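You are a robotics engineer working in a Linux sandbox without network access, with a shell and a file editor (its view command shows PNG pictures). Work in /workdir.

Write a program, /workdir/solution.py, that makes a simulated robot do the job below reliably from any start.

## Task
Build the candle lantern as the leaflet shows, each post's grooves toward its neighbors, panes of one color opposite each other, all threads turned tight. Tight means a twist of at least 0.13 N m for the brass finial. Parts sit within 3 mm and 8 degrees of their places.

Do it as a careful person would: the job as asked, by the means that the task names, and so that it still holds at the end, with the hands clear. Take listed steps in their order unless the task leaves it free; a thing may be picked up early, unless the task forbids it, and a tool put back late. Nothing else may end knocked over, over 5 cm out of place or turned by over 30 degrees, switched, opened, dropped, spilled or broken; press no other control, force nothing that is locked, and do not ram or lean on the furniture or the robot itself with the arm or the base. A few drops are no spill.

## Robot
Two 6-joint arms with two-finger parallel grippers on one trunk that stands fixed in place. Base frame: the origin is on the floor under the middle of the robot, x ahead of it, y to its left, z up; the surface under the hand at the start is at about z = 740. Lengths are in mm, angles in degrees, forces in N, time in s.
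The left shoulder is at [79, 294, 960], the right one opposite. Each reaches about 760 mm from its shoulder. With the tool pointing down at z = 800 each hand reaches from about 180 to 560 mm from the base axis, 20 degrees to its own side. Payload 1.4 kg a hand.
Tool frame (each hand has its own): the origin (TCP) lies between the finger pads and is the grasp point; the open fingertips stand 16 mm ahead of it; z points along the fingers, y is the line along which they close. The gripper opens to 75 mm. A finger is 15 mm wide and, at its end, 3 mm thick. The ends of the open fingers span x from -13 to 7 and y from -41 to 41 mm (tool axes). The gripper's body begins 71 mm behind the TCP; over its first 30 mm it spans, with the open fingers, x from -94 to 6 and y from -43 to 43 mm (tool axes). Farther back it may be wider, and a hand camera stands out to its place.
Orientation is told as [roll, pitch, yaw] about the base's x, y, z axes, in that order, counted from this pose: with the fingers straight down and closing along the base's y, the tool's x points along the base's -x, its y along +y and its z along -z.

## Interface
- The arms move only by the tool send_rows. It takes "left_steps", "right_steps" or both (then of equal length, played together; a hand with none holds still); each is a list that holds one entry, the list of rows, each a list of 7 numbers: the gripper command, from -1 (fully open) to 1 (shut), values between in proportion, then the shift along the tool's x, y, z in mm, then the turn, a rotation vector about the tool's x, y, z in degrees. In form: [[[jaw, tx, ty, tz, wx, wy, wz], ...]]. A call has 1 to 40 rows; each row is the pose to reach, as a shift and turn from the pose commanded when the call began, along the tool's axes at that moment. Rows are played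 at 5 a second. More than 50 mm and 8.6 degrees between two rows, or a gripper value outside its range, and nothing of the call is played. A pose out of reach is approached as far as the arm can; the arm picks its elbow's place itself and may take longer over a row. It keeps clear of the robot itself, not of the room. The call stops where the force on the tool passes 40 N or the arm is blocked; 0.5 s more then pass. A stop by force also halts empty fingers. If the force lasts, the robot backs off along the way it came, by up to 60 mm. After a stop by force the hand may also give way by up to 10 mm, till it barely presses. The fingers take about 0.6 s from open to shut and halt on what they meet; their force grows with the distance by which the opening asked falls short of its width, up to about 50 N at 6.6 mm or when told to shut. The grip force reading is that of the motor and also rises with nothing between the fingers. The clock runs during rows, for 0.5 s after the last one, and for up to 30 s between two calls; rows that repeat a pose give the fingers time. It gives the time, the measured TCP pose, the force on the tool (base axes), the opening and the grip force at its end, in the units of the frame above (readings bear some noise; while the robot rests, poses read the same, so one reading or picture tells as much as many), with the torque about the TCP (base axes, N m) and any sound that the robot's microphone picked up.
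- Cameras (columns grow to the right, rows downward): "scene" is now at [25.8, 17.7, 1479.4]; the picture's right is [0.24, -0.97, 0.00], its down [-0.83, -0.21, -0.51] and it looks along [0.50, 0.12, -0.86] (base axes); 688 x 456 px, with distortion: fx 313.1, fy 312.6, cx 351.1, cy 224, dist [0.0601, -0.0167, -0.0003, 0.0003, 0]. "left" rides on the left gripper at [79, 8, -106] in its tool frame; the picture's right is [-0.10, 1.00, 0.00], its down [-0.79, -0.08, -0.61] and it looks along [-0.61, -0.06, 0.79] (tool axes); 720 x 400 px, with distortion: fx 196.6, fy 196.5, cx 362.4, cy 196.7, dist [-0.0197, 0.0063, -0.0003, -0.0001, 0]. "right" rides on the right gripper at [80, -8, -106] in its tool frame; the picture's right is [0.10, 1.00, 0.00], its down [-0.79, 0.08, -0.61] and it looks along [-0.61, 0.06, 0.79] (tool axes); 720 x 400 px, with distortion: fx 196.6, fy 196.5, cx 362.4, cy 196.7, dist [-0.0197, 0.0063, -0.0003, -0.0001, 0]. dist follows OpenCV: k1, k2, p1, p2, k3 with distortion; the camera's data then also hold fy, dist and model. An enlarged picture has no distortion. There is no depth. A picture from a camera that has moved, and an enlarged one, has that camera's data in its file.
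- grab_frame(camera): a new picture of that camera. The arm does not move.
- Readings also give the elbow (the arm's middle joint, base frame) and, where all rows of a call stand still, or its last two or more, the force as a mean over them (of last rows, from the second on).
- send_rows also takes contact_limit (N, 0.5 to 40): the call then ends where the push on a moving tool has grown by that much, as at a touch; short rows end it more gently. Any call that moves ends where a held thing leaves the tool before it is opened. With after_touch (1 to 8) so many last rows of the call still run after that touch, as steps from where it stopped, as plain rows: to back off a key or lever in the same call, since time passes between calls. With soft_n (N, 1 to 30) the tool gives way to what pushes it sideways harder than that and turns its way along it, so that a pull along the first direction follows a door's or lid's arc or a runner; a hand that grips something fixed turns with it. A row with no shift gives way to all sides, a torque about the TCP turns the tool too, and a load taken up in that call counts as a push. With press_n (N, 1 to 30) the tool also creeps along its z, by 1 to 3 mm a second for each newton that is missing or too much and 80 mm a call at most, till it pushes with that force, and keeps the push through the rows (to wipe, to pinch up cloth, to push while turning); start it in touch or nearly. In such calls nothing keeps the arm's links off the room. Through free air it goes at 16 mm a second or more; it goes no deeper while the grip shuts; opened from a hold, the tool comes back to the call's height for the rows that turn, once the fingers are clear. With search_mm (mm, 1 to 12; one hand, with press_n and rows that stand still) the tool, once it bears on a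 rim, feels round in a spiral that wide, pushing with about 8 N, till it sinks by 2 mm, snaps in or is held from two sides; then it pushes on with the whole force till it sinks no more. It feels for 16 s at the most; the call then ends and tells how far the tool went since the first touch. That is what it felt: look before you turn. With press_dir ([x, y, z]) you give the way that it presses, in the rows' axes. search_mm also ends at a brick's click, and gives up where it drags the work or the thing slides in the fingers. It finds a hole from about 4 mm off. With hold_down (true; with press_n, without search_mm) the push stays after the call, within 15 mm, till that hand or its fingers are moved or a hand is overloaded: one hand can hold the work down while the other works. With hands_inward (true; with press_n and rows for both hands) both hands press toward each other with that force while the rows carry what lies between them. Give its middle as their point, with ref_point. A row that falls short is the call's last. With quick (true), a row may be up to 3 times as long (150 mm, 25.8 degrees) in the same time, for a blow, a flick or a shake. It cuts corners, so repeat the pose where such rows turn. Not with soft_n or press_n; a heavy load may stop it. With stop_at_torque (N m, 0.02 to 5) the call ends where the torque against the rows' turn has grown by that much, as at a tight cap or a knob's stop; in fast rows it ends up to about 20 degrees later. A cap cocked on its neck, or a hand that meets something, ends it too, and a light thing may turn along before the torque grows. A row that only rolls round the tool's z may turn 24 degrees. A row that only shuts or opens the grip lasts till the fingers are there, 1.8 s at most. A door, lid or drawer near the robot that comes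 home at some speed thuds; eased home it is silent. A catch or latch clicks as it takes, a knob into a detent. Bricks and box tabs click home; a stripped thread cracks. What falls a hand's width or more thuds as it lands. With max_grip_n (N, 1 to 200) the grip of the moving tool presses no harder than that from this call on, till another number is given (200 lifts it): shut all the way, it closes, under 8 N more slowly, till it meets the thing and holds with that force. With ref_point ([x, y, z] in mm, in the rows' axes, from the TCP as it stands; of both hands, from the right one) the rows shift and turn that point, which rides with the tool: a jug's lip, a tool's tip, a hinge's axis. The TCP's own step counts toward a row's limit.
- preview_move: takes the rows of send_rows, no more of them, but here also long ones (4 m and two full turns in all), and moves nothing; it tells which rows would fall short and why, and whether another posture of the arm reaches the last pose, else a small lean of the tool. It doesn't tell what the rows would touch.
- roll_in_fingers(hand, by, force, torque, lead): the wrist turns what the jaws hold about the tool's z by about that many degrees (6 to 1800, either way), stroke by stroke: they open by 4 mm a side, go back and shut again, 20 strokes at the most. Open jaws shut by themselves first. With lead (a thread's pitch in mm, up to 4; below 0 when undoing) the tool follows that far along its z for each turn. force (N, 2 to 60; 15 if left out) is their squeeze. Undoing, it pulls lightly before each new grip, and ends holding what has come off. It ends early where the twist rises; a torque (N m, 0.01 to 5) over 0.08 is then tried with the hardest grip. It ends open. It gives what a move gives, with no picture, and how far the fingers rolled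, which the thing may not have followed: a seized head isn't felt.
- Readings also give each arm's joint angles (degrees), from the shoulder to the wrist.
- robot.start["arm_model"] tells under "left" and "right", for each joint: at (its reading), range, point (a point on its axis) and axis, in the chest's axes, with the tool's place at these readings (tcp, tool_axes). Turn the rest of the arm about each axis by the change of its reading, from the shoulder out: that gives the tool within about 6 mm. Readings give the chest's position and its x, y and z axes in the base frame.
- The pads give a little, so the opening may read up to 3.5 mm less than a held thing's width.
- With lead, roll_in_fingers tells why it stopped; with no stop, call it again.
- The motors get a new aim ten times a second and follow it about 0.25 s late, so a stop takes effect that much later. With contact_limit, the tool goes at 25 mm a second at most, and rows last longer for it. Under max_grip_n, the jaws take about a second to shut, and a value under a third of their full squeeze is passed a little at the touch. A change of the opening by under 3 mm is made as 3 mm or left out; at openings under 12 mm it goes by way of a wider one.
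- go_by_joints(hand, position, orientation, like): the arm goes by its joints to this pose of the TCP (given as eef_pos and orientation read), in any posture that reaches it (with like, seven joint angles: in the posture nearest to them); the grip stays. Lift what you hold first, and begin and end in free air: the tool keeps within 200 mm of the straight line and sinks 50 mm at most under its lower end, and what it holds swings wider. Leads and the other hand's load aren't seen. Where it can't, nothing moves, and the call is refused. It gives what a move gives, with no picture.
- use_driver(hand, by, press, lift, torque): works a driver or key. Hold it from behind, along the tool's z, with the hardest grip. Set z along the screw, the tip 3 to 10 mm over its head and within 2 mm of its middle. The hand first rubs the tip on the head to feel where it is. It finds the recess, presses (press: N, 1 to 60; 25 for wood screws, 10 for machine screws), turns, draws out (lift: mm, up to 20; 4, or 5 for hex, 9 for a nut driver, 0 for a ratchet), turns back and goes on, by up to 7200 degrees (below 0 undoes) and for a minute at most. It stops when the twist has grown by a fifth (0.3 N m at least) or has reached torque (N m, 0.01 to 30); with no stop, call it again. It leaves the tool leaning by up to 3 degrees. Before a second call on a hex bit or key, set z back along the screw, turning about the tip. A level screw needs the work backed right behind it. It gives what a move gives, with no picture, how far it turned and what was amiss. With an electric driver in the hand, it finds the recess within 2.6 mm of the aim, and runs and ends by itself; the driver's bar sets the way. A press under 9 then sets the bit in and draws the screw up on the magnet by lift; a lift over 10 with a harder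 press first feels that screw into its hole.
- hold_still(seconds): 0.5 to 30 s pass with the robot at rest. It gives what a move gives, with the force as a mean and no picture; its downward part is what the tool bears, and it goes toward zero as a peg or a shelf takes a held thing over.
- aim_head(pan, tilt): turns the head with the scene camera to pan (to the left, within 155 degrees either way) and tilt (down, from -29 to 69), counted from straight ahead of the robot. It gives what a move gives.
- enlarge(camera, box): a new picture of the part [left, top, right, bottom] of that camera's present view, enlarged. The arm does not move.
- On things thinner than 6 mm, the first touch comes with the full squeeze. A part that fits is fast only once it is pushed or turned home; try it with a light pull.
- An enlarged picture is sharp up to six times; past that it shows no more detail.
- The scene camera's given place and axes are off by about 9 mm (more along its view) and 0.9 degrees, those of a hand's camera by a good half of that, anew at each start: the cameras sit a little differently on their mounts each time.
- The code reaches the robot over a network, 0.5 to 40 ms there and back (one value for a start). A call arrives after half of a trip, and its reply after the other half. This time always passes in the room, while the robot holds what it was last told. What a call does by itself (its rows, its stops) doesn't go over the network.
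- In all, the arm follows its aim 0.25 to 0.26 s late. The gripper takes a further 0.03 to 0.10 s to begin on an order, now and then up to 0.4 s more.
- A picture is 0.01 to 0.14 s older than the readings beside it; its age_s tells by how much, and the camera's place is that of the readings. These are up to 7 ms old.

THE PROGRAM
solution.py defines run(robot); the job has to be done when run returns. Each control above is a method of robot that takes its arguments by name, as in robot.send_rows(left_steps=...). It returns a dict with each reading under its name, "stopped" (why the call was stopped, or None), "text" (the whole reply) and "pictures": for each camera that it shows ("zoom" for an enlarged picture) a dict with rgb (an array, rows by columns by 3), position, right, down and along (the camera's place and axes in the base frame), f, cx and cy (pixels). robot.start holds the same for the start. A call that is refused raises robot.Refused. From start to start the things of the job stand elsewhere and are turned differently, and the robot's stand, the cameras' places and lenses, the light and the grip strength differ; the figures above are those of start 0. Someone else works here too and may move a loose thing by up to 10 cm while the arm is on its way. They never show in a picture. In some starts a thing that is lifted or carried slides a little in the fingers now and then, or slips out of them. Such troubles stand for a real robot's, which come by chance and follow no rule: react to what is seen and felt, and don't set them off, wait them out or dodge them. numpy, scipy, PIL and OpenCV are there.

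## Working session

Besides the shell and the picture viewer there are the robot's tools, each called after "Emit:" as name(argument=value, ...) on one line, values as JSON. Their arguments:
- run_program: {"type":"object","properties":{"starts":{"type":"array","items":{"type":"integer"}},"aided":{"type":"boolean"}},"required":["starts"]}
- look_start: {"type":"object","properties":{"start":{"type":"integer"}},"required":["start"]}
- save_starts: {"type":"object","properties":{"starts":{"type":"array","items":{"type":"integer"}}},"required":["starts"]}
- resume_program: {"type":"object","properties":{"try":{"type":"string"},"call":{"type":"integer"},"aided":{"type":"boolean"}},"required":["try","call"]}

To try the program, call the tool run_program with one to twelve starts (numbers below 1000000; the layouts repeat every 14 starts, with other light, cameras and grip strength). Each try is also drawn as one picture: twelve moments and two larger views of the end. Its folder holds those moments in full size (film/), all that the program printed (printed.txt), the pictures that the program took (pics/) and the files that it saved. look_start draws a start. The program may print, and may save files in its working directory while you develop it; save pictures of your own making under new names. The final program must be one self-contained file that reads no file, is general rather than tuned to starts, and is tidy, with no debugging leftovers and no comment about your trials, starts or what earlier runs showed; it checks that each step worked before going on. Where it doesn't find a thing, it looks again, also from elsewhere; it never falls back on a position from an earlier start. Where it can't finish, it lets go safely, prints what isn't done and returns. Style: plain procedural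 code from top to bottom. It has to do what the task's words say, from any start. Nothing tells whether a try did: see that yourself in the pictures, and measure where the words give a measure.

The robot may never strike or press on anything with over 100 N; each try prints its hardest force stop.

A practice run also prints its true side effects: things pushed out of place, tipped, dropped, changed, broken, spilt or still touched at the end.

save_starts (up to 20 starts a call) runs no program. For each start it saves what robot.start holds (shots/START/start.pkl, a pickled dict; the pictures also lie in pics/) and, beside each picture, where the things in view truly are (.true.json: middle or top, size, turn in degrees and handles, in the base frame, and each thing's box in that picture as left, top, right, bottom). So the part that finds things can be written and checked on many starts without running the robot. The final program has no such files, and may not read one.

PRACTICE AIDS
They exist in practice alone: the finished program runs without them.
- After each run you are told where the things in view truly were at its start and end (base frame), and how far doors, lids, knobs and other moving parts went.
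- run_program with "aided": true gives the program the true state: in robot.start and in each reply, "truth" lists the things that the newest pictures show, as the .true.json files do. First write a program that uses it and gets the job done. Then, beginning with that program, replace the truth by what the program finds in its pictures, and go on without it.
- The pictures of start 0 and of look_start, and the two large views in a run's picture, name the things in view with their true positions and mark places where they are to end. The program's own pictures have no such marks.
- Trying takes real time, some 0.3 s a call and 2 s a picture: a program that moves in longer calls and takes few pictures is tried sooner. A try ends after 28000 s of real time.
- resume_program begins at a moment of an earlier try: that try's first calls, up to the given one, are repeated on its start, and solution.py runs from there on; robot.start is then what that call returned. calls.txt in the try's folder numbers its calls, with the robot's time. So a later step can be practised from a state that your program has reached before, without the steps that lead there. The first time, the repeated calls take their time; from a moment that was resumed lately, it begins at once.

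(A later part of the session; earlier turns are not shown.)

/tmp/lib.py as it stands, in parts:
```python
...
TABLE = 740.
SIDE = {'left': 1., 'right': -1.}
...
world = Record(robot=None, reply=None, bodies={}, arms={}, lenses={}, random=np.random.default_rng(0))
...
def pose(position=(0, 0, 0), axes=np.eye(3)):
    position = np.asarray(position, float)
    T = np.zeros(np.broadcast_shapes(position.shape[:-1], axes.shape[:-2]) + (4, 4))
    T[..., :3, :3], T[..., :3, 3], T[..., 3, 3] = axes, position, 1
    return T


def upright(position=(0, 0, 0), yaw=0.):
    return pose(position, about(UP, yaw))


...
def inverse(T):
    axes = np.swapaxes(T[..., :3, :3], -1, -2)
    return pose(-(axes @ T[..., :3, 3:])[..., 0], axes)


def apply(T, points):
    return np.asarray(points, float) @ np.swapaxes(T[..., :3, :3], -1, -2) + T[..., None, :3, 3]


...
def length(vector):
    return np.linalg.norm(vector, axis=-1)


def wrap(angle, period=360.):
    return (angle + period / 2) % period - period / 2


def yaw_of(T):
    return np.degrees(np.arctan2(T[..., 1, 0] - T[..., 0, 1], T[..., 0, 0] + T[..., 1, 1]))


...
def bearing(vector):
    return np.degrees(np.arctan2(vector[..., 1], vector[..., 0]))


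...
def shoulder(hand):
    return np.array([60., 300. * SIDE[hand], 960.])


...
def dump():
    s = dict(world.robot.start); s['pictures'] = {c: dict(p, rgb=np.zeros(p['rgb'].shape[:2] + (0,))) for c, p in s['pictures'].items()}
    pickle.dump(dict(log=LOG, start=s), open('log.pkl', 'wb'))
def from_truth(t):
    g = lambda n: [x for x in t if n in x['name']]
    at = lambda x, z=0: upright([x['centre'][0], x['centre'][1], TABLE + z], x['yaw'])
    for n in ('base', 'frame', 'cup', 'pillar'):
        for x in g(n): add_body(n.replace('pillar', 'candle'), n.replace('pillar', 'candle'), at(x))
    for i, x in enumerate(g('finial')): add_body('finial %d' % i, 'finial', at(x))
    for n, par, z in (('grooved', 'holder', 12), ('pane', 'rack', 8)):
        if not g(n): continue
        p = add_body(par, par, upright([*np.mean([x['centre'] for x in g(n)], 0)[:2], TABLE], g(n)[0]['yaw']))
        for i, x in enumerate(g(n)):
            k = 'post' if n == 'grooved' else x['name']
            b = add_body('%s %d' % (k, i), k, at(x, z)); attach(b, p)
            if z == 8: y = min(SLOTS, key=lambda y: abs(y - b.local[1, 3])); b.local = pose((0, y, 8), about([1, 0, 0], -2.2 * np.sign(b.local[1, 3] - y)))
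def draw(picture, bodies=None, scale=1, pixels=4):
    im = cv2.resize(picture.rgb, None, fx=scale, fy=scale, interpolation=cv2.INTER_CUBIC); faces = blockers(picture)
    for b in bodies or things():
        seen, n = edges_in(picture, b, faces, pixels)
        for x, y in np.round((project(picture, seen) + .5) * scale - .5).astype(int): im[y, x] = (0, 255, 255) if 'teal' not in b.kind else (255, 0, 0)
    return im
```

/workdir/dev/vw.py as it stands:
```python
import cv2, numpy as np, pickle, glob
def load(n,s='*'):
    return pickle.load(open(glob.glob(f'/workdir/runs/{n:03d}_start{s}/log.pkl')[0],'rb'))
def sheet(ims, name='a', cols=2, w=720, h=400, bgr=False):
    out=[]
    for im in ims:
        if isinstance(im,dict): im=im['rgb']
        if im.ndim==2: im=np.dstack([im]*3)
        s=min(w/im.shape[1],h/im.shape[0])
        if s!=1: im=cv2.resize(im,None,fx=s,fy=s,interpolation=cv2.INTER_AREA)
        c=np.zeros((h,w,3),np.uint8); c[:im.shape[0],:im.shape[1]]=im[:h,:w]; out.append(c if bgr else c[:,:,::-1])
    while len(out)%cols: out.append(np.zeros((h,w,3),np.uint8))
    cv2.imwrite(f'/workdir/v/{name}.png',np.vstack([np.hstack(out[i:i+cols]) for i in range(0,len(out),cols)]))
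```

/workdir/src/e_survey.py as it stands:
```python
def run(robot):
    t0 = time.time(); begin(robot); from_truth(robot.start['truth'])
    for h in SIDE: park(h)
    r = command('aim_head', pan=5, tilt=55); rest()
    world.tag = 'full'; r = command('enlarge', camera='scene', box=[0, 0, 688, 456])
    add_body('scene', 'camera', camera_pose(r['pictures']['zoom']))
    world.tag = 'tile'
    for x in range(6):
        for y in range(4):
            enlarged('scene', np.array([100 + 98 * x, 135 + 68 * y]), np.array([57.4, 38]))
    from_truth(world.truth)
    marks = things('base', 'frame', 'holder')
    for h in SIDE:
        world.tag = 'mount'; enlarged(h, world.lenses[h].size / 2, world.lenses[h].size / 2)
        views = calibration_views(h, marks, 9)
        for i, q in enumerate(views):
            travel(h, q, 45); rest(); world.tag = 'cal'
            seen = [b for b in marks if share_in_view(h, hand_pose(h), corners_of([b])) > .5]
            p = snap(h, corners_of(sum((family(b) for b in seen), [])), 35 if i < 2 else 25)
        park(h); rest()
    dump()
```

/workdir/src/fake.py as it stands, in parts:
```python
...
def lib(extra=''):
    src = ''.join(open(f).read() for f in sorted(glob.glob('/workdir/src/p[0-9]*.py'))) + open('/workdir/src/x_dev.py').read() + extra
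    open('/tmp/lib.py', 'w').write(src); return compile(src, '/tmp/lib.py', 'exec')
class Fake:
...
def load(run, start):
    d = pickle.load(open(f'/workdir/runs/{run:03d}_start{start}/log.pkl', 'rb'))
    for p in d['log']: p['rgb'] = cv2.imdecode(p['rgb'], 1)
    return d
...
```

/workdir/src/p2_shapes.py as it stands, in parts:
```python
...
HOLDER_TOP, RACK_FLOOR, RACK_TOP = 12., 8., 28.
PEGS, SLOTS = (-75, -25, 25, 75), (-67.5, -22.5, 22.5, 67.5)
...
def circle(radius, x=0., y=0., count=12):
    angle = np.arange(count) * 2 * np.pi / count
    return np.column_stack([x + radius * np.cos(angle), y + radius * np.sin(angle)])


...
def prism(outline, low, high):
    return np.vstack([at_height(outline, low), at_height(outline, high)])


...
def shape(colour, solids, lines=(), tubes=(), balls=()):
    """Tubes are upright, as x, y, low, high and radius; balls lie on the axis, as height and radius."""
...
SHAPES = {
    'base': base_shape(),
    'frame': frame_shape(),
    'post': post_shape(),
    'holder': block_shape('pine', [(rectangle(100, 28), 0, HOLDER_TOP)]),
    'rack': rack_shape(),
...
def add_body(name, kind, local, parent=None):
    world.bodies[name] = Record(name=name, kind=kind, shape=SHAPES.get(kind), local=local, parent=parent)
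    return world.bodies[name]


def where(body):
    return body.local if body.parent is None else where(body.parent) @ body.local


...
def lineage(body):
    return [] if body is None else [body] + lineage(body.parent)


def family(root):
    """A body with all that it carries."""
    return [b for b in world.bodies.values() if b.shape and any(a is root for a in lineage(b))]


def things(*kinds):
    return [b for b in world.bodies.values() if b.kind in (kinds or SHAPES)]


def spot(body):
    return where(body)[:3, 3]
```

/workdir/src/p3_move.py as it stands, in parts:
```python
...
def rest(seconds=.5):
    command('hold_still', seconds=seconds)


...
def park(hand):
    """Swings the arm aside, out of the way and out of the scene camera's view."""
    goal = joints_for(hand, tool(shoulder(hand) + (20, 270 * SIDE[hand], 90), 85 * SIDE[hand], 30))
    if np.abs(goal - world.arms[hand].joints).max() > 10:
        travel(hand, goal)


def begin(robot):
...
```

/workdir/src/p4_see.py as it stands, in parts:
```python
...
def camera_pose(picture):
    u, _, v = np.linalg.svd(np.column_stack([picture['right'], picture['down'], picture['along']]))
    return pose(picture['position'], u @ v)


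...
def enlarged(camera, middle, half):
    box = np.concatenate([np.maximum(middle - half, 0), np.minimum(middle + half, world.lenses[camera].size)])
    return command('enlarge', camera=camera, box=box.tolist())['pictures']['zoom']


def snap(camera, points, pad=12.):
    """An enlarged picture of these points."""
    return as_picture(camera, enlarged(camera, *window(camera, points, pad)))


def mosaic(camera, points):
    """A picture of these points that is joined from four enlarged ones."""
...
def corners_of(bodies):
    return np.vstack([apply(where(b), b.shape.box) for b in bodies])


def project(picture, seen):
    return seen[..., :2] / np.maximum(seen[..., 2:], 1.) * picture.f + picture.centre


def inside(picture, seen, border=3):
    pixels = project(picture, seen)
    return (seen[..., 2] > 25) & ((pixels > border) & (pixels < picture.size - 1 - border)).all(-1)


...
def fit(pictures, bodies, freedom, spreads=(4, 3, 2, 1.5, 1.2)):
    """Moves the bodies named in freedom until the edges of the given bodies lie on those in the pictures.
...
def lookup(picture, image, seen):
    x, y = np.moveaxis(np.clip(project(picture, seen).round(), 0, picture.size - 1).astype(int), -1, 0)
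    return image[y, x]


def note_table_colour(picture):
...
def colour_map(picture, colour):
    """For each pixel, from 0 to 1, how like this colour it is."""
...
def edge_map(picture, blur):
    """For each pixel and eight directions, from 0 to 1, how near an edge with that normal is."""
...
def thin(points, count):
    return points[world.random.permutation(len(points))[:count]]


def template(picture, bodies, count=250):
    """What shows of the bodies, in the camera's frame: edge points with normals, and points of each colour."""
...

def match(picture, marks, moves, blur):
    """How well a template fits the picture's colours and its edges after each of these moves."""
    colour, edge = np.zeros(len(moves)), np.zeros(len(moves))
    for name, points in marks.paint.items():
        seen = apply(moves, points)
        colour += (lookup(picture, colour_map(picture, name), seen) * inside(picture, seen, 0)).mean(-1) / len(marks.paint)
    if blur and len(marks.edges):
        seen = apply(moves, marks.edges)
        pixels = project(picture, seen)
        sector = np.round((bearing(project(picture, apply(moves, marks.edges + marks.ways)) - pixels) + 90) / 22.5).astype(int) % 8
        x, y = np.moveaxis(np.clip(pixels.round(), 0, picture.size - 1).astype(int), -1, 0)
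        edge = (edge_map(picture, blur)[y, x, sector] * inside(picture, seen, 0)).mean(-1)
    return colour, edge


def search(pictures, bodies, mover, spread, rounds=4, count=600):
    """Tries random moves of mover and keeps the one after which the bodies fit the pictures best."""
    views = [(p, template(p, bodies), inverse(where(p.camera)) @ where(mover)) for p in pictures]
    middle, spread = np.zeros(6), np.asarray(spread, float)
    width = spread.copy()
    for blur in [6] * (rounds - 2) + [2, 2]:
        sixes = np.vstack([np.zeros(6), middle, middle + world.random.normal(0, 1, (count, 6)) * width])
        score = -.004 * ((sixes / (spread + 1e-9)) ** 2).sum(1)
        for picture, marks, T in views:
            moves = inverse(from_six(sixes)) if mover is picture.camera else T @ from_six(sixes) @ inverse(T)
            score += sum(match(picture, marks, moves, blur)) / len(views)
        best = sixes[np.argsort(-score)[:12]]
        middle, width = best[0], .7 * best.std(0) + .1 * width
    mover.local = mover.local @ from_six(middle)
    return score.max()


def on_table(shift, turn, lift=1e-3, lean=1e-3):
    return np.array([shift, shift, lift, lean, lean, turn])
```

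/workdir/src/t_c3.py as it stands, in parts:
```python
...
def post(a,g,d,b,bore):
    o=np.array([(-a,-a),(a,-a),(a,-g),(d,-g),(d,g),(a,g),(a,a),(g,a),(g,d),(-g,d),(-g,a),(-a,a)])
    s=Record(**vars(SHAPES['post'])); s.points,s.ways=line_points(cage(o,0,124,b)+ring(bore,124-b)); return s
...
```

Emit:
run_program(starts=[28,29,31,33,35,36,37,39,41], aided=true)

```text
start 28: the program ran to its end; ended at 89 s after 89 calls; force stops 0; side effects: none; picture: runs/014_start28/film.png
truly, at the start (base frame, mm): lantern base middle [500.0, 213.0, 820.0], turned -87.0 degrees; grooved post middle [552.0, 37.0, 814.0], turned -85.0 degrees; grooved post middle [556.0, -13.0, 814.0], turned -85.0 degrees; grooved post middle [561.0, -62.0, 814.0], turned -85.0 degrees; grooved post middle [565.0, -112.0, 814.0], turned -85.0 degrees; candle cup middle [603.0, 373.0, 749.0], turned -162.0 degrees; pillar candle middle [349.0, 234.0, 774.0], turned 71.0 degrees; pink pane middle [370.0, 373.0, 808.0], turned -53.0 degrees; teal pane middle [442.0, 427.0, 808.0], turned -53.0 degrees; pink pane middle [410.0, 403.0, 808.0], turned -53.0 degrees; teal pane middle [482.0, 456.0, 808.0], turned -53.0 degrees; top frame middle [356.0, -18.0, 745.0], turned -120.0 degrees; brass finial middle [415.0, -203.0, 752.0], turned -11.0 degrees; brass finial middle [615.0, 93.0, 752.0], turned 78.0 degrees; brass finial middle [497.0, -207.0, 752.0], turned 117.0 degrees; brass finial middle [669.0, -161.0, 752.0], turned -103.0 degrees
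truly, at the end (base frame, mm): lantern base middle [500.0, 213.0, 820.0], turned -87.0 degrees; grooved post middle [552.0, 37.0, 814.0], turned -85.0 degrees; grooved post middle [556.0, -13.0, 814.0], turned -85.0 degrees; grooved post middle [561.0, -62.0, 814.0], turned -85.0 degrees; grooved post middle [565.0, -112.0, 814.0], turned -85.0 degrees; candle cup middle [603.0, 373.0, 749.0], turned -162.0 degrees; pillar candle middle [349.0, 234.0, 774.0], turned 71.0 degrees; pink pane middle [370.0, 373.0, 808.0], turned -53.0 degrees; teal pane middle [442.0, 427.0, 808.0], turned -53.0 degrees; pink pane middle [410.0, 403.0, 808.0], turned -53.0 degrees; teal pane middle [482.0, 456.0, 808.0], turned -53.0 degrees; top frame middle [356.0, -18.0, 745.0], turned -120.0 degrees; brass finial middle [415.0, -203.0, 752.0], turned -11.0 degrees; brass finial middle [615.0, 93.0, 752.0], turned 78.0 degrees; brass finial middle [497.0, -207.0, 752.0], turned 117.0 degrees; brass finial middle [669.0, -161.0, 752.0], turned -103.0 degrees

start 29: the program ran to its end; ended at 97 s after 89 calls; force stops 0; side effects: none; picture: runs/014_start29/film.png
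truly, at the start (base frame, mm): lantern base middle [401.0, 233.0, 820.0], turned -101.0 degrees; grooved post middle [513.0, 48.0, 814.0], turned -91.0 degrees; grooved post middle [513.0, -2.0, 814.0], turned -91.0 degrees; grooved post middle [512.0, -52.0, 814.0], turned -91.0 degrees; grooved post middle [512.0, -102.0, 814.0], turned -91.0 degrees; candle cup middle [355.0, 416.0, 749.0], turned 167.0 degrees; pillar candle middle [551.0, 306.0, 774.0], turned -147.0 degrees; pink pane middle [436.0, 419.0, 808.0], turned -77.0 degrees; teal pane middle [524.0, 440.0, 808.0], turned -77.0 degrees; pink pane middle [485.0, 430.0, 808.0], turned -77.0 degrees; teal pane middle [572.0, 451.0, 808.0], turned -77.0 degrees; top frame middle [297.0, 17.0, 745.0], turned 29.0 degrees; brass finial middle [580.0, -179.0, 752.0], turned -103.0 degrees; brass finial middle [219.0, 195.0, 752.0], turned -147.0 degrees; brass finial middle [548.0, 149.0, 752.0], turned 161.0 degrees; brass finial middle [365.0, -193.0, 752.0], turned -101.0 degrees
truly, at the end (base frame, mm): lantern base middle [401.0, 233.0, 820.0], turned -101.0 degrees; grooved post middle [513.0, 48.0, 814.0], turned -91.0 degrees; grooved post middle [513.0, -2.0, 814.0], turned -91.0 degrees; grooved post middle [512.0, -52.0, 814.0], turned -91.0 degrees; grooved post middle [512.0, -102.0, 814.0], turned -91.0 degrees; candle cup middle [355.0, 416.0, 749.0], turned 167.0 degrees; pillar candle middle [551.0, 306.0, 774.0], turned -147.0 degrees; pink pane middle [436.0, 419.0, 808.0], turned -77.0 degrees; teal pane middle [524.0, 440.0, 808.0], turned -77.0 degrees; pink pane middle [485.0, 430.0, 808.0], turned -77.0 degrees; teal pane middle [572.0, 451.0, 808.0], turned -77.0 degrees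; top frame middle [297.0, 17.0, 745.0], turned 29.0 degrees; brass finial middle [580.0, -179.0, 752.0], turned -103.0 degrees; brass finial middle [219.0, 195.0, 752.0], turned -147.0 degrees; brass finial middle [548.0, 149.0, 752.0], turned 161.0 degrees; brass finial middle [365.0, -193.0, 752.0], turned -101.0 degrees

start 31: the program ran to its end; ended at 88 s after 89 calls; force stops 0; side effects: none; picture: runs/014_start31/film.png
truly, at the start (base frame, mm): lantern base middle [509.0, 213.0, 820.0], turned -77.0 degrees; grooved post middle [548.0, 8.0, 814.0], turned -88.0 degrees; grooved post middle [550.0, -42.0, 814.0], turned -88.0 degrees; grooved post middle [552.0, -92.0, 814.0], turned -88.0 degrees; grooved post middle [554.0, -142.0, 814.0], turned -88.0 degrees; candle cup middle [292.0, 303.0, 749.0], turned -80.0 degrees; pillar candle middle [335.0, 212.0, 774.0], turned 8.0 degrees; pink pane middle [466.0, 407.0, 808.0], turned -79.0 degrees; teal pane middle [554.0, 424.0, 808.0], turned -79.0 degrees; pink pane middle [515.0, 416.0, 808.0], turned -79.0 degrees; teal pane middle [603.0, 434.0, 808.0], turned -79.0 degrees; top frame middle [415.0, -45.0, 745.0], turned -90.0 degrees; brass finial middle [297.0, -108.0, 752.0], turned 146.0 degrees; brass finial middle [622.0, -32.0, 752.0], turned 122.0 degrees; brass finial middle [280.0, 67.0, 752.0], turned -166.0 degrees; brass finial middle [459.0, -191.0, 752.0], turned -170.0 degrees
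truly, at the end (base frame, mm): lantern base middle [509.0, 213.0, 820.0], turned -77.0 degrees; grooved post middle [548.0, 8.0, 814.0], turned -88.0 degrees; grooved post middle [550.0, -42.0, 814.0], turned -88.0 degrees; grooved post middle [552.0, -92.0, 814.0], turned -88.0 degrees; grooved post middle [554.0, -142.0, 814.0], turned -88.0 degrees; candle cup middle [292.0, 303.0, 749.0], turned -80.0 degrees; pillar candle middle [335.0, 212.0, 774.0], turned 8.0 degrees; pink pane middle [466.0, 407.0, 808.0], turned -79.0 degrees; teal pane middle [554.0, 424.0, 808.0], turned -79.0 degrees; pink pane middle [515.0, 416.0, 808.0], turned -79.0 degrees; teal pane middle [603.0, 434.0, 808.0], turned -79.0 degrees; top frame middle [415.0, -45.0, 745.0], turned -90.0 degrees; brass finial middle [297.0, -108.0, 752.0], turned 146.0 degrees; brass finial middle [622.0, -32.0, 752.0], turned 122.0 degrees; brass finial middle [280.0, 67.0, 752.0], turned -166.0 degrees; brass finial middle [459.0, -191.0, 752.0], turned -170.0 degrees

start 33: the program crashed; ended at 26 s after 40 calls; force stops 0; side effects: none; picture: runs/014_start33/film.png
truly, at the start (base frame, mm): lantern base middle [539.0, 126.0, 820.0], turned -104.0 degrees; grooved post middle [578.0, -19.0, 814.0], turned -120.0 degrees; grooved post middle [553.0, -62.0, 814.0], turned -120.0 degrees; grooved post middle [527.0, -105.0, 814.0], turned -120.0 degrees; grooved post middle [502.0, -149.0, 814.0], turned -120.0 degrees; candle cup middle [452.0, 261.0, 749.0], turned 74.0 degrees; pillar candle middle [291.0, 350.0, 774.0], turned 137.0 degrees; pink pane middle [409.0, 468.0, 808.0], turned -115.0 degrees; teal pane middle [490.0, 431.0, 808.0], turned -115.0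 degrees; pink pane middle [454.0, 447.0, 808.0], turned -115.0 degrees; teal pane middle [536.0, 410.0, 808.0], turned -115.0 degrees; top frame middle [364.0, -27.0, 745.0], turned 3.0 degrees; brass finial middle [400.0, 184.0, 752.0], turned 15.0 degrees; brass finial middle [309.0, 89.0, 752.0], turned 23.0 degrees; brass finial middle [349.0, -143.0, 752.0], turned 25.0 degrees; brass finial middle [475.0, -306.0, 752.0], turned 155.0 degrees
truly, at the end (base frame, mm): lantern base middle [539.0, 126.0, 820.0], turned -104.0 degrees; grooved post middle [578.0, -19.0, 814.0], turned -120.0 degrees; grooved post middle [553.0, -62.0, 814.0], turned -120.0 degrees; grooved post middle [527.0, -105.0, 814.0], turned -120.0 degrees; grooved post middle [502.0, -149.0, 814.0], turned -120.0 degrees; candle cup middle [452.0, 261.0, 749.0], turned 74.0 degrees; pillar candle middle [291.0, 350.0, 774.0], turned 137.0 degrees; pink pane middle [409.0, 468.0, 808.0], turned -115.0 degrees; teal pane middle [490.0, 431.0, 808.0], turned -115.0 degrees; pink pane middle [454.0, 447.0, 808.0], turned -115.0 degrees; teal pane middle [536.0, 410.0, 808.0], turned -115.0 degrees; top frame middle [364.0, -27.0, 745.0], turned 3.0 degrees; brass finial middle [400.0, 184.0, 752.0], turned 15.0 degrees; brass finial middle [309.0, 89.0, 752.0], turned 23.0 degrees; brass finial middle [349.0, -143.0, 752.0], turned 25.0 degrees; brass finial middle [475.0, -306.0, 752.0], turned 155.0 degrees
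Traceback (most recent call last):
  File "solution.py", line 1006, in run
    travel(h, q, 45); rest(); world.tag = 'cal'
    ~~~~~~^^^^^^^^^^
  File "solution.py", line 557, in travel
    raise Trouble('the %s arm was stopped: %s' % (hand, stopped))
<run_path>.Trouble: the left arm was stopped: fell short

start 35: the program ran to its end; ended at 91 s after 89 calls; force stops 0; side effects: none; picture: runs/014_start35/film.png
truly, at the start (base frame, mm): lantern base middle [537.0, 142.0, 820.0], turned 167.0 degrees; grooved post middle [541.0, -66.0, 814.0], turned -90.0 degrees; grooved post middle [541.0, -116.0, 814.0], turned -90.0 degrees; grooved post middle [541.0, -166.0, 814.0], turned -90.0 degrees; grooved post middle [541.0, -216.0, 814.0], turned -90.0 degrees; candle cup middle [392.0, 95.0, 749.0], turned -143.0 degrees; pillar candle middle [353.0, 245.0, 774.0], turned -18.0 degrees; pink pane middle [376.0, 385.0, 808.0], turned -104.0 degrees; teal pane middle [463.0, 363.0, 808.0], turned -104.0 degrees; pink pane middle [424.0, 373.0, 808.0], turned -104.0 degrees; teal pane middle [512.0, 352.0, 808.0], turned -104.0 degrees; top frame middle [367.0, -109.0, 745.0], turned -29.0 degrees; brass finial middle [591.0, -10.0, 752.0], turned 81.0 degrees; brass finial middle [481.0, -351.0, 752.0], turned 77.0 degrees; brass finial middle [638.0, -138.0, 752.0], turned -148.0 degrees; brass finial middle [458.0, -239.0, 752.0], turned 77.0 degrees
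truly, at the end (base frame, mm): lantern base middle [537.0, 142.0, 820.0], turned 167.0 degrees; grooved post middle [541.0, -66.0, 814.0], turned -90.0 degrees; grooved post middle [541.0, -116.0, 814.0], turned -90.0 degrees; grooved post middle [541.0, -166.0, 814.0], turned -90.0 degrees; grooved post middle [541.0, -216.0, 814.0], turned -90.0 degrees; candle cup middle [392.0, 95.0, 749.0], turned -143.0 degrees; pillar candle middle [353.0, 245.0, 774.0], turned -18.0 degrees; pink pane middle [376.0, 385.0, 808.0], turned -104.0 degrees; teal pane middle [463.0, 363.0, 808.0], turned -104.0 degrees; pink pane middle [424.0, 373.0, 808.0], turned -104.0 degrees; teal pane middle [512.0, 352.0, 808.0], turned -104.0 degrees; top frame middle [367.0, -109.0, 745.0], turned -29.0 degrees; brass finial middle [591.0, -10.0, 752.0], turned 81.0 degrees; brass finial middle [481.0, -351.0, 752.0], turned 77.0 degrees; brass finial middle [638.0, -138.0, 752.0], turned -148.0 degrees; brass finial middle [458.0, -239.0, 752.0], turned 77.0 degrees

start 36: the program ran to its end; ended at 96 s after 89 calls; force stops 0; side effects: none; picture: runs/014_start36/film.png
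truly, at the start (base frame, mm): lantern base middle [452.0, -3.0, 820.0], turned 28.0 degrees; grooved post middle [484.0, -216.0, 814.0], turned -135.0 degrees; grooved post middle [449.0, -251.0, 814.0], turned -135.0 degrees; grooved post middle [414.0, -286.0, 814.0], turned -135.0 degrees; grooved post middle [378.0, -322.0, 814.0], turned -135.0 degrees; candle cup middle [527.0, 169.0, 749.0], turned -65.0 degrees; pillar candle middle [589.0, 97.0, 774.0], turned -176.0 degrees; pink pane middle [676.0, 180.0, 808.0], turned -137.0 degrees; teal pane middle [737.0, 114.0, 808.0], turned -137.0 degrees; pink pane middle [710.0, 143.0, 808.0], turned -137.0 degrees; teal pane middle [771.0, 77.0, 808.0], turned -137.0 degrees; top frame middle [630.0, -103.0, 745.0], turned -137.0 degrees; brass finial middle [309.0, -297.0, 752.0], turned 71.0 degrees; brass finial middle [354.0, -241.0, 752.0], turned -80.0 degrees; brass finial middle [367.0, -88.0, 752.0], turned 34.0 degrees; post holder middle [431.0, -269.0, 756.0], turned -135.0 degrees
truly, at the end (base frame, mm): lantern base middle [452.0, -3.0, 820.0], turned 28.0 degrees; grooved post middle [484.0, -216.0, 814.0], turned -135.0 degrees; grooved post middle [449.0, -251.0, 814.0], turned -135.0 degrees; grooved post middle [414.0, -286.0, 814.0], turned -135.0 degrees; grooved post middle [378.0, -322.0, 814.0], turned -135.0 degrees; candle cup middle [527.0, 169.0, 749.0], turned -65.0 degrees; pillar candle middle [589.0, 97.0, 774.0], turned -176.0 degrees; pink pane middle [676.0, 180.0, 808.0], turned -137.0 degrees; teal pane middle [737.0, 114.0, 808.0], turned -137.0 degrees; pink pane middle [710.0, 143.0, 808.0], turned -137.0 degrees; teal pane middle [771.0, 77.0, 808.0], turned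 -137.0 degrees; top frame middle [630.0, -103.0, 745.0], turned -137.0 degrees; brass finial middle [549.0, -263.0, 752.0], turned -54.0 degrees; brass finial middle [309.0, -297.0, 752.0], turned 71.0 degrees; brass finial middle [354.0, -241.0, 752.0], turned -80.0 degrees; brass finial middle [367.0, -88.0, 752.0], turned 34.0 degrees

start 37: the program ran to its end; ended at 93 s after 89 calls; force stops 0; side effects: none; picture: runs/014_start37/film.png
truly, at the start (base frame, mm): lantern base middle [525.0, 218.0, 820.0], turned -74.0 degrees; grooved post middle [657.0, 64.0, 814.0], turned -88.0 degrees; grooved post middle [659.0, 14.0, 814.0], turned -88.0 degrees; grooved post middle [660.0, -36.0, 814.0], turned -88.0 degrees; grooved post middle [662.0, -86.0, 814.0], turned -88.0 degrees; candle cup middle [369.0, 228.0, 749.0], turned 46.0 degrees; pillar candle middle [653.0, 265.0, 774.0], turned -115.0 degrees; pink pane middle [444.0, 423.0, 808.0], turned -91.0 degrees; teal pane middle [534.0, 422.0, 808.0], turned -91.0 degrees; pink pane middle [494.0, 423.0, 808.0], turned -91.0 degrees; teal pane middle [584.0, 421.0, 808.0], turned -91.0 degrees; top frame middle [411.0, -42.0, 745.0], turned 37.0 degrees; brass finial middle [439.0, -261.0, 752.0], turned 37.0 degrees; brass finial middle [458.0, -206.0, 752.0], turned 67.0 degrees; brass finial middle [562.0, -198.0, 752.0], turned -97.0 degrees; brass finial middle [386.0, -202.0, 752.0], turned -137.0 degrees
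truly, at the end (base frame, mm): lantern base middle [525.0, 218.0, 820.0], turned -74.0 degrees; grooved post middle [657.0, 64.0, 814.0], turned -88.0 degrees; grooved post middle [659.0, 14.0, 814.0], turned -88.0 degrees; grooved post middle [660.0, -36.0, 814.0], turned -88.0 degrees; grooved post middle [662.0, -86.0, 814.0], turned -88.0 degrees; candle cup middle [369.0, 228.0, 749.0], turned 46.0 degrees; pillar candle middle [653.0, 265.0, 774.0], turned -115.0 degrees; pink pane middle [444.0, 423.0, 808.0], turned -91.0 degrees; teal pane middle [534.0, 422.0, 808.0], turned -91.0 degrees; pink pane middle [494.0, 423.0, 808.0], turned -91.0 degrees; teal pane middle [584.0, 421.0, 808.0], turned -91.0 degrees; top frame middle [411.0, -42.0, 745.0], turned 37.0 degrees; brass finial middle [439.0, -261.0, 752.0], turned 37.0 degrees; brass finial middle [458.0, -206.0, 752.0], turned 67.0 degrees; brass finial middle [562.0, -198.0, 752.0], turned -97.0 degrees; brass finial middle [386.0, -202.0, 752.0], turned -137.0 degrees

start 39: the program crashed; ended at 52 s after 61 calls; force stops 0; side effects: none; picture: runs/014_start39/film.png
truly, at the start (base frame, mm): lantern base middle [507.0, 20.0, 820.0], turned -2.0 degrees; grooved post middle [573.0, -107.0, 814.0], turned -103.0 degrees; grooved post middle [561.0, -155.0, 814.0], turned -103.0 degrees; grooved post middle [550.0, -204.0, 814.0], turned -103.0 degrees; grooved post middle [539.0, -253.0, 814.0], turned -103.0 degrees; candle cup middle [376.0, 111.0, 749.0], turned -21.0 degrees; pillar candle middle [591.0, 154.0, 774.0], turned 103.0 degrees; pink pane middle [354.0, 264.0, 808.0], turned -86.0 degrees; teal pane middle [444.0, 270.0, 808.0], turned -86.0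 degrees; pink pane middle [404.0, 267.0, 808.0], turned -86.0 degrees; teal pane middle [494.0, 273.0, 808.0], turned -86.0 degrees; top frame middle [414.0, -166.0, 745.0], turned -6.0 degrees; brass finial middle [360.0, -14.0, 752.0], turned -110.0 degrees; brass finial middle [524.0, -318.0, 752.0], turned 106.0 degrees; brass finial middle [294.0, -269.0, 752.0], turned -84.0 degrees; brass finial middle [457.0, -299.0, 752.0], turned -2.0 degrees
truly, at the end (base frame, mm): lantern base middle [507.0, 20.0, 820.0], turned -2.0 degrees; grooved post middle [573.0, -107.0, 814.0], turned -103.0 degrees; grooved post middle [561.0, -155.0, 814.0], turned -103.0 degrees; grooved post middle [550.0, -204.0, 814.0], turned -103.0 degrees; grooved post middle [539.0, -253.0, 814.0], turned -103.0 degrees; candle cup middle [376.0, 111.0, 749.0], turned -21.0 degrees; pillar candle middle [591.0, 154.0, 774.0], turned 103.0 degrees; pink pane middle [354.0, 264.0, 808.0], turned -86.0 degrees; teal pane middle [444.0, 270.0, 808.0], turned -86.0 degrees; pink pane middle [404.0, 267.0, 808.0], turned -86.0 degrees; teal pane middle [494.0, 273.0, 808.0], turned -86.0 degrees; top frame middle [414.0, -166.0, 745.0], turned -6.0 degrees; brass finial middle [360.0, -14.0, 752.0], turned -110.0 degrees; brass finial middle [524.0, -318.0, 752.0], turned 106.0 degrees; brass finial middle [294.0, -269.0, 752.0], turned -84.0 degrees; brass finial middle [457.0, -299.0, 752.0], turned -2.0 degrees
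Traceback (most recent call last):
  File "solution.py", line 1006, in run
    travel(h, q, 45); rest(); world.tag = 'cal'
    ~~~~~~^^^^^^^^^^
  File "solution.py", line 557, in travel
    raise Trouble('the %s arm was stopped: %s' % (hand, stopped))
<run_path>.Trouble: the right arm was stopped: fell short

start 41: the program ran to its end; ended at 90 s after 89 calls; force stops 0; side effects: none; picture: runs/014_start41/film.png
truly, at the start (base frame, mm): lantern base middle [511.0, -9.0, 820.0], turned 14.0 degrees; grooved post middle [538.0, -160.0, 814.0], turned -87.0 degrees; grooved post middle [541.0, -210.0, 814.0], turned -87.0 degrees; grooved post middle [543.0, -260.0, 814.0], turned -87.0 degrees; grooved post middle [545.0, -310.0, 814.0], turned -87.0 degrees; candle cup middle [328.0, 93.0, 749.0], turned 105.0 degrees; pillar candle middle [633.0, 135.0, 774.0], turned -76.0 degrees; pink pane middle [352.0, 291.0, 808.0], turned -95.0 degrees; teal pane middle [442.0, 283.0, 808.0], turned -95.0 degrees; pink pane middle [402.0, 287.0, 808.0], turned -95.0 degrees; teal pane middle [492.0, 279.0, 808.0], turned -95.0 degrees; top frame middle [379.0, -190.0, 745.0], turned -95.0 degrees; brass finial middle [359.0, -35.0, 752.0], turned -170.0 degrees; brass finial middle [441.0, -414.0, 752.0], turned -19.0 degrees; brass finial middle [496.0, -437.0, 752.0], turned 78.0 degrees; brass finial middle [337.0, -335.0, 752.0], turned 4.0 degrees
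truly, at the end (base frame, mm): lantern base middle [511.0, -9.0, 820.0], turned 14.0 degrees; grooved post middle [538.0, -160.0, 814.0], turned -87.0 degrees; grooved post middle [541.0, -210.0, 814.0], turned -87.0 degrees; grooved post middle [543.0, -260.0, 814.0], turned -87.0 degrees; grooved post middle [545.0, -310.0, 814.0], turned -87.0 degrees; candle cup middle [328.0, 93.0, 749.0], turned 105.0 degrees; pillar candle middle [633.0, 135.0, 774.0], turned -76.0 degrees; pink pane middle [352.0, 291.0, 808.0], turned -95.0 degrees; teal pane middle [442.0, 283.0, 808.0], turned -95.0 degrees; pink pane middle [402.0, 287.0, 808.0], turned -95.0 degrees; teal pane middle [492.0, 279.0, 808.0], turned -95.0 degrees; top frame middle [379.0, -190.0, 745.0], turned -95.0 degrees; brass finial middle [359.0, -35.0, 752.0], turned -170.0 degrees; brass finial middle [441.0, -414.0, 752.0], turned -19.0 degrees; brass finial middle [496.0, -437.0, 752.0], turned 78.0 degrees; brass finial middle [337.0, -335.0, 752.0], turned 4.0 degrees
```

```bash
cd /workdir/runs; ls 014_start33; tail -2 014_start33/calls.txt | cut -c1-900; tail -2 014_start39/calls.txt | cut -c1-900; cd ../src; cat > t_f.py <<'E'
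from fake import *
exec(lib())
for S in (33,39):
    R=Fake(S%14,globals()); begin(R)
E
ls ../runs/014_start33/film | head -3
```

```text
calls.txt
film
film.png
pics
printed.txt
solution.py
39 24.8 s enlarge
40 25.5 s send_rows
60 47.5 s enlarge
61 51.9 s send_rows
00_0s.png
01_0s.png
02_6s.png
```

```bash
cd /workdir/src; cat > p5_find.py <<'E'
# ---------------------------------------------------------------- finding things

WORK_AREA = np.stack(np.meshgrid(np.arange(150., 830, 6), np.arange(-560., 620, 6), TABLE), -1).reshape(-1, 3)
WORK_AREA = WORK_AREA[np.min([length(WORK_AREA[:, :2] - shoulder(hand)[:2]) for hand in SIDE], 0) < 745]
SYMMETRY = {'base': 90, 'frame': 90, 'holder': 180, 'rack': 360}
LOOSE = ['rack', 'holder', 'base', 'frame', 'cup', 'candle'] + ['finial %d' % i for i in range(4)]
PANES = ('pink pane', 'teal pane')
NOWHERE = pose((0, 0, -1e4))


def lay_out_model():
    """Enters all things of the job; they stay nowhere until they are found."""
    for name in LOOSE:
        add_body(name, name.split()[0], NOWHERE)
    for i in range(4):
        add_body('post %d' % i, 'post', pose((PEGS[i], 0, HOLDER_TOP)), world.bodies['holder'])
        add_body('pane %d' % i, PANES[i // 2], pose((0, SLOTS[i], RACK_FLOOR)), world.bodies['rack'])


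def found(body):
    return spot(body)[2] > 0


def pattern(root):
    """Coloured points and upper edges of a body and its load, in its own frame, and points just beside it."""
    paint, edges, skin = {}, [], []
    for body in family(root):
        T, form = inverse(where(root)) @ where(body), body.shape
        upper = form.paint[form.paint[:, 2] >= form.paint[:, 2].max() / 2]
        paint.setdefault(form.colour, []).append(apply(T, upper * (.9, .9, 1)))
        level = (form.points[:, 2] >= upper[:, 2].min()) & (np.abs(form.ways[:, 2]) < .1)
        edges.append(np.hstack([apply(T, form.points[level]), form.ways[level] @ T[:3, :3].T]))
        skin.append(apply(T, form.skin))
    edges = thin(np.vstack(edges), 80)
    beside = world.random.uniform(-1, 1, (2000, 3)) * (root.shape.box[0] + (16, 16, 0))
    beside = thin(beside[cKDTree(np.vstack(skin)).query(beside)[0] > 9], 50)
    return Record(edges=edges[:, :3], ways=edges[:, 3:], beside=beside,
                  paint={colour: thin(np.vstack(points), 50) for colour, points in paint.items()})


def vacant_pixels(picture, root):
    """The part of a picture that no other known thing covers."""
    vacant, back = np.ones(picture.size[::-1], np.uint8), inverse(where(picture.camera))
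    for body in things():
        if found(body) and lineage(body)[-1] is not root:
            for solid in body.shape.solids:
                seen = apply(back @ where(body), solid)
                if seen[:, 2].min() > 25:
                    cv2.fillConvexPoly(vacant, cv2.convexHull(project(picture, seen).astype(np.int32)), 0)
    return cv2.erode(vacant, np.ones((5, 5)))


def likely_places(picture, root, count):
    """The poses on the table at which a body fits the picture best."""
    marks, back, vacant = pattern(root), inverse(where(picture.camera)), vacant_pixels(picture, root)
    own = colour_map(picture, root.shape.colour)
    others = [b for b in things() if b is not root and b.parent is None and found(b)]
    places = WORK_AREA[inside(picture, apply(back, WORK_AREA), 0)]
    if others and len(places):
        taken = cKDTree(np.vstack([apply(where(b), b.shape.paint)[:, :2] for b in others]))
        places = places[taken.query(places[:, :2])[0] > root.shape.box[0, :2].min() - 6]
    if root.kind in SYMMETRY:
        colour, points = list(marks.paint.items())[-1]
        seen = apply(back, places[:, None] + points * (.7, .7, 1))
        places = places[np.argsort(-lookup(picture, colour_map(picture, colour) * vacant, seen).mean(-1))[:1500]]
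    poses, scores = [], []
    for yaw in np.arange(0, SYMMETRY.get(root.kind, 1), 9):
        T = upright(places, yaw)
        colour, edge = match(picture, marks, back @ T, 6, vacant)
        spill = 0 if root.kind == 'candle' else lookup(picture, own * vacant, apply(back @ T, marks.beside)).mean(-1)
        poses.append(T)
        scores.append(colour + edge - .7 * spill)
    poses, scores, best = np.concatenate(poses), np.concatenate(scores), []
    while len(best) < count and len(scores):
        best.append(poses[scores.argmax()])
        far = length(poses[:, :3, 3] - best[-1][:3, 3]) > max(root.shape.radius / 4, 20)
        poses, scores = poses[far], scores[far]
    return best


def settle_load(pictures, root):
    """Fits the lean and the colour of each pane in the rack, and the way each post in the holder faces."""
    for body in family(root)[1:]:
        if root.kind == 'rack':
            top = apply(where(body), prism(circle(35) * (1, 0), 100, 112))
            body.kind = max(PANES, key=lambda kind: sum(
                lookup(p, colour_map(p, SHAPES[kind].colour), apply(inverse(where(p.camera)), top)).sum() for p in pictures))
            body.shape = SHAPES[body.kind]
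            search(pictures, [body], body, (1, .2, 0, 2.2, 0, .1), 3, 150)
        elif root.kind == 'holder':
            face_grooves(pictures, body)


def face_grooves(pictures, post):
    """Turns a post of the model by quarters so that its grooves lie as in the pictures."""
    start, tries = post.local, []
    for yaw in (0, 90, 180, 270):
        post.local = start @ upright(yaw=yaw)
        tries.append((fit(pictures, [post], {post.name: on_table(.5, 1, .3, .3)}, (2, 1.5)).overall, yaw))
    post.local = start @ upright(yaw=max(tries)[1])


def confirm(camera, root):
    """Fits a body on the table to a close picture. Gives that picture if the body truly is there."""
    bodies = family(root)
    picture = snap(camera, corners_of(bodies), 10)
    turn = 3 * (root.kind in SYMMETRY) + 1e-3
    search([picture], bodies, root, (3, 3, 0, 0, 0, turn), 4, 300)
    settle_load([picture], root)
    freedom = {root.name: on_table(4, turn, 5 if root.kind in SYMMETRY else 1e-3)}
    freedom.update({b.name: (1, .2, 1e-3, 1.5, .1, .2) for b in bodies if b.parent.__class__ is Record and b.parent.kind == 'rack'})
    result = fit([picture], bodies, freedom)
    colour = match(picture, template(picture, bodies), np.eye(4)[None], 0)[0][0]
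    world.note = (result.overall, colour, sum(result.count.values()))
    return picture if result.overall > .45 and colour > .3 and sum(result.count.values()) > 12 else None


def find(picture, root):
    """Looks for a body all over a picture. Gives a close picture of it, or None."""
    root.local, tries = NOWHERE, []
    for T in likely_places(picture, root, 4 if root.kind in SYMMETRY else 8):
        root.local = T
        tries.append((search([picture], family(root), root, (4, 4, 0, 0, 0, 4 * (root.kind in SYMMETRY)), 4, 200), root.local))
    for _, T in sorted(tries, key=lambda t: -t[0])[:3]:
        root.local = T
        close = confirm(picture.camera.name, root)
        if close:
            return close
    root.local = NOWHERE
    return None


def overview():
    picture = mosaic('scene', prism(np.array([(200, -480), (200, 560), (800, -450), (800, 520)]), TABLE, TABLE + 120))
    note_table_colour(picture)
    return picture


def level_camera(pictures, roots):
    """Corrects the scene camera's pose so that these bodies stand flat on the table."""
    camera = world.bodies['scene']
    for root in roots:
        eye, point = spot(camera), spot(root)
        root.local = upright(eye + (point - eye) * (TABLE - eye[2]) / (point[2] - eye[2]), yaw_of(where(root)))
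    freedom = {'scene': np.repeat((10, 1), 3), **{root.name: on_table(20, 3) for root in roots}}
    fit(pictures, [b for root in roots for b in family(root) if root.kind != 'rack' or b is root], freedom, (6, 4, 3, 2, 1.5, 1.2))


def first_survey():
    for hand in SIDE:
        park(hand)
    command('aim_head', pan=5, tilt=55)
    rest()
    half = world.lenses['scene'].size / 2
    add_body('scene', 'camera', camera_pose(enlarged('scene', half, half)))
    lay_out_model()
    picture = overview()
    big = [world.bodies[name] for name in LOOSE[:4]]
    close = [find(picture, root) for root in big]
    level_camera([p for p in close if p], [root for root in big if found(root)])
    for name in LOOSE[4:]:
        find(picture, world.bodies[name])


E
python3 - <<'E'
s=open('p4_see.py').read()
old=s[s.index("def match("):s.index("def search(")]
new='''def match(picture, marks, moves, blur, vacant=None):
    """How well a template fits the picture's colours and its edges after each of these moves."""
    def counts(seen):
        return inside(picture, seen, 0) * (1 if vacant is None else lookup(picture, vacant, seen))

    colour, edge = np.zeros(len(moves)), np.zeros(len(moves))
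    for name, points in marks.paint.items():
        seen = apply(moves, points)
        colour += (lookup(picture, colour_map(picture, name), seen) * counts(seen)).mean(-1) / len(marks.paint)
    if blur and len(marks.edges):
        seen = apply(moves, marks.edges)
        pixels = project(picture, seen)
        sector = np.round((bearing(project(picture, apply(moves, marks.edges + marks.ways)) - pixels) + 90) / 22.5).astype(int) % 8
        x, y = np.moveaxis(np.clip(pixels.round(), 0, picture.size - 1).astype(int), -1, 0)
        edge = (edge_map(picture, blur)[y, x, sector] * counts(seen)).mean(-1)
    return colour, edge


'''
s=s.replace(old,new); open('p4_see.py','w').write(s)
E
cat >> fake.py <<'E'
class Crop:
    "serves scene enlargements from logged 6x tiles"
    def __init__(s, d, g):
        s.g = g; L = d['log']; s.T = [p for p in L if p['tag'] == 'tile']; s.r = dict(L[0]['r']); s.start = dict(d['start'], **s.r); s.full = L[0]; s.n = 0
        s.truth = max([p['truth'] for p in L[:25]], key=len)
    def aim_head(s, **k): return s.r
    hold_still = aim_head
    def enlarge(s, camera, box):
        s.n += 1; lens = s.g['world'].lenses[camera]; u = (np.reshape(box, (2, 2)) - lens.centre) / lens.f; u = np.array([[u[i, 0], u[j, 1]] for i in (0, 1) for j in (0, 1)])
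        u = u / (1 + lens.k1 * (u ** 2).sum(1, keepdims=True) * .9); lo, hi = u.min(0), u.max(0); f = min(np.array([688, 452]) / (hi - lo)); c = np.array([344, 226]) - (lo + hi) / 2 * f
        im = np.zeros((452, 688, 3), np.uint8)
        for t in [s.full] + s.T:
            k = f / t['f']; src = cv2.GaussianBlur(t['rgb'], (0, 0), .35 / k) if k < .7 else t['rgb']
            cv2.warpAffine(src, np.array([[k, 0, c[0] - k * t['cx']], [0, k, c[1] - k * t['cy']]]), (688, 452), im, borderMode=cv2.BORDER_TRANSPARENT)
        return dict(pictures=dict(zoom=dict(s.full, rgb=im, f=f, cx=c[0], cy=c[1])))
E
cat > t_g.py <<'E'
from fake import *
exec(lib())
command=_command; park=lambda h:None
_confirm=confirm
def confirm(c,root):
    r=_confirm(c,root); world.notes.append('%s%s %.2f/%.2f/%d'%(root.name[:3],'' if r else '!',*world.note)); return r
ims=[]; C={}
for S in map(int,sys.argv[1:]):
    d=load(14,S); R=Crop(d,globals()); begin(R); t=time.time(); world.notes=[]; first_survey()
    print(S,round(time.time()-t,1),R.n,' '.join(world.notes))
    mine={n:Record(kind=b.kind,T=where(b)) for n,b in world.bodies.items()}; C[S]={n:(b.kind,b.local) for n,b in world.bodies.items()}
    ims.append(cv2.resize(draw(overview()),(900,520),interpolation=cv2.INTER_AREA))
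    world.bodies={}; from_truth(R.truth); A,B,N=[],[],[]
    for b in things():
        m=min([v for v in mine.values() if v.kind==b.kind],key=lambda v:length(v.T[:3,3]-spot(b))); A.append(m.T[:3,3]); B.append(spot(b)); N.append((b.kind,wrap(yaw_of(m.T)-yaw_of(where(b)),360 if b.kind=='post' else 90)))
    A,B=np.array(A),np.array(B); e=least_squares(lambda x:(apply(upright((x[0],x[1],0),x[2]),A)-B)[:,:2].ravel(),[0,0,0],loss='cauchy').x
    err=length((apply(upright((e[0],e[1],0),e[2]),A)-B)[:,:2]); print('   gauge',e,' '.join('%s%.1f'%(n[:2],x)+('/%d'%(a+e[2]) if n in('post','base','frame','rack') else '') for (n,a),x in zip(N,err)))
    pickle.dump(C[S],open(f'/tmp/sur{S}.pkl','wb'))
sheet(ims[:4],'a')
E
(python3 t_g.py 36 37 41 > /tmp/o2 2>&1 &  python3 t_g.py 28 29 31 35 2>&1 | tail -20; wait; tail /tmp/o2)
```

```text
28 9.4 15 rac 0.85/0.78/768 hol 0.77/0.83/963 bas 0.75/0.90/511 fra 0.90/0.88/443 cup 0.91/0.83/105 can 0.84/0.97/90 fin 0.82/0.87/77 fin 0.84/0.85/77 fin 0.81/0.91/75 fin 0.79/0.87/77
   gauge [-1.23  3.39  0.33] ba0.4/0 fr0.6/0 cu0.7 ca4.1 fi0.5 fi0.7 fi0.2 fi0.4 ho0.1 po0.2/0 po0.5/0 po0.6/0 po0.3/0 ra0.3/0 pi0.5 te0.1 pi0.4 te0.1
29 9.9 15 rac 0.74/0.76/908 hol 0.89/0.89/1024 bas 0.96/0.92/512 fra 0.89/0.83/442 cup 0.93/0.86/106 can 0.79/0.86/73 fin 0.81/0.91/78 fin 0.83/0.83/77 fin 0.76/0.81/78 fin 0.81/0.85/78
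   gauge [ 9.24  4.37 -0.2 ] ba0.5/0 fr0.6/0 cu0.4 ca5.9 fi0.1 fi0.3 fi0.3 fi0.4 ho0.6 po0.6/90 po0.7/90 po0.6/0 po0.7/0 ra0.0/0 pi0.2 te0.4 pi0.3 te1.1
31 9.5 15 rac 0.72/0.77/902 hol 0.83/0.80/1043 bas 0.83/0.89/510 fra 0.95/0.91/446 cup 0.97/0.86/106 can 0.80/0.94/90 fin 0.83/0.85/77 fin 0.82/0.80/78 fin 0.77/0.83/77 fin 0.78/0.86/51
   gauge [ 4.41 -0.24 -0.57] ba0.2/0 fr0.6/0 cu0.1 ca4.0 fi0.7 fi0.1 fi0.6 fi0.4 ho0.1 po0.4/90 po0.2/0 po0.1/0 po0.3/0 ra0.4/0 pi0.2 te0.2 pi0.2 te1.3
35 9.3 17 rac 0.82/0.72/1056 hol 0.51/0.75/1435 bas 0.62/0.89/512 fra 0.91/0.94/445 cup 0.90/0.90/159 can 0.76/0.96/135 fin 0.78/0.91/77 fin 0.73/0.87/77 fin 0.74/0.87/77 fin! 0.27/0.16/77 fin! 0.29/0.15/78 fin! 0.36/0.18/78
   gauge [ 7.05  4.99 -0.15] ba1.0/0 fr0.8/0 cu0.5 ca4.0 fi0.5 fi0.2 fi136.1 fi0.8 ho0.2 po0.4/0 po0.3/0 po0.1/0 po0.1/0 ra0.8/0 pi0.3 te1.3 pi0.7 te0.9
36 9.9 15 rac 0.92/0.72/1039 hol 0.49/0.74/847 bas 0.74/0.92/512 fra 0.47/0.98/331 cup 0.96/0.84/106 can 0.74/0.88/88 fin 0.83/0.93/78 fin 0.79/0.91/78 fin 0.74/0.78/78 fin 0.82/0.89/39
   gauge [-10.17  -5.97  -0.29] ba0.1/0 fr724.5/2 cu0.4 ca5.5 fi0.2 fi0.1 fi0.0 fi0.7 ho0.4 po0.0/0 po0.5/0 po1.0/90 po0.1/90 ra0.2/0 pi0.1 te0.4 pi0.3 te0.7
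37 9.9 15 rac 0.82/0.73/953 hol 0.86/0.76/1384 bas 0.89/0.88/510 fra 0.98/0.90/441 cup 0.94/0.88/158 can 0.82/0.86/90 fin 0.82/0.91/78 fin 0.83/0.91/77 fin 0.84/0.88/77 fin 0.79/0.90/78
   gauge [13.2  -3.71 -0.48] ba0.3/0 fr0.4/0 cu0.4 ca7.3 fi0.9 fi0.4 fi0.6 fi0.8 ho0.1 po0.5/89 po0.1/0 po0.3/0 po0.3/0 ra0.2/0 pi0.6 te0.6 pi0.5 te1.0
41 9.0 15 rac 0.84/0.78/960 hol 0.70/0.66/1035 bas 0.90/0.92/511 fra 0.88/0.91/442 cup 0.92/0.91/159 can 0.78/0.93/90 fin 0.78/0.87/78 fin 0.77/0.83/78 fin 0.78/0.80/78 fin 0.85/0.82/78
   gauge [ 3.98 10.25  0.59] ba0.7/0 fr0.4/0 cu0.6 ca7.1 fi0.1 fi0.5 fi0.3 fi0.6 ho0.5 po0.8/0 po0.7/0 po0.5/0 po0.5/0 ra0.3/0 pi0.6 te0.9 pi0.4 te1.1
```

```bash
cd /workdir/src; cat > t_h.py <<'E'
from fake import *
exec(lib())
command=_command; ims=[]
def restore(S):
    d=load(14,S); R=Crop(d,globals()); begin(R); lay_out_model(); C=pickle.load(open(f'/tmp/sur{S}.pkl','rb')); add_body('scene','camera',C['scene'][1])
    for n,b in world.bodies.items():
        if b.kind in SHAPES: b.kind,b.local=C[n]; b.shape=SHAPES[b.kind]
    return d,R
if __name__=='__main__':
  for S,n in ((37,'candle'),(29,'candle'),(36,'holder'),(29,'holder')):
    restore(S); p=snap('scene',corners_of(family(world.bodies[n])),4); im=draw(p,scale=2,pixels=7); h,w=im.shape[:2]
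    ims.append(im[h//4:3*h//4,w//4:3*w//4] if n=='candle' else im[h//8:5*h//8,w//4:3*w//4])
  sheet(ims,'a',w=688,h=452)
E
python3 t_h.py
```

```text
(no output)
```

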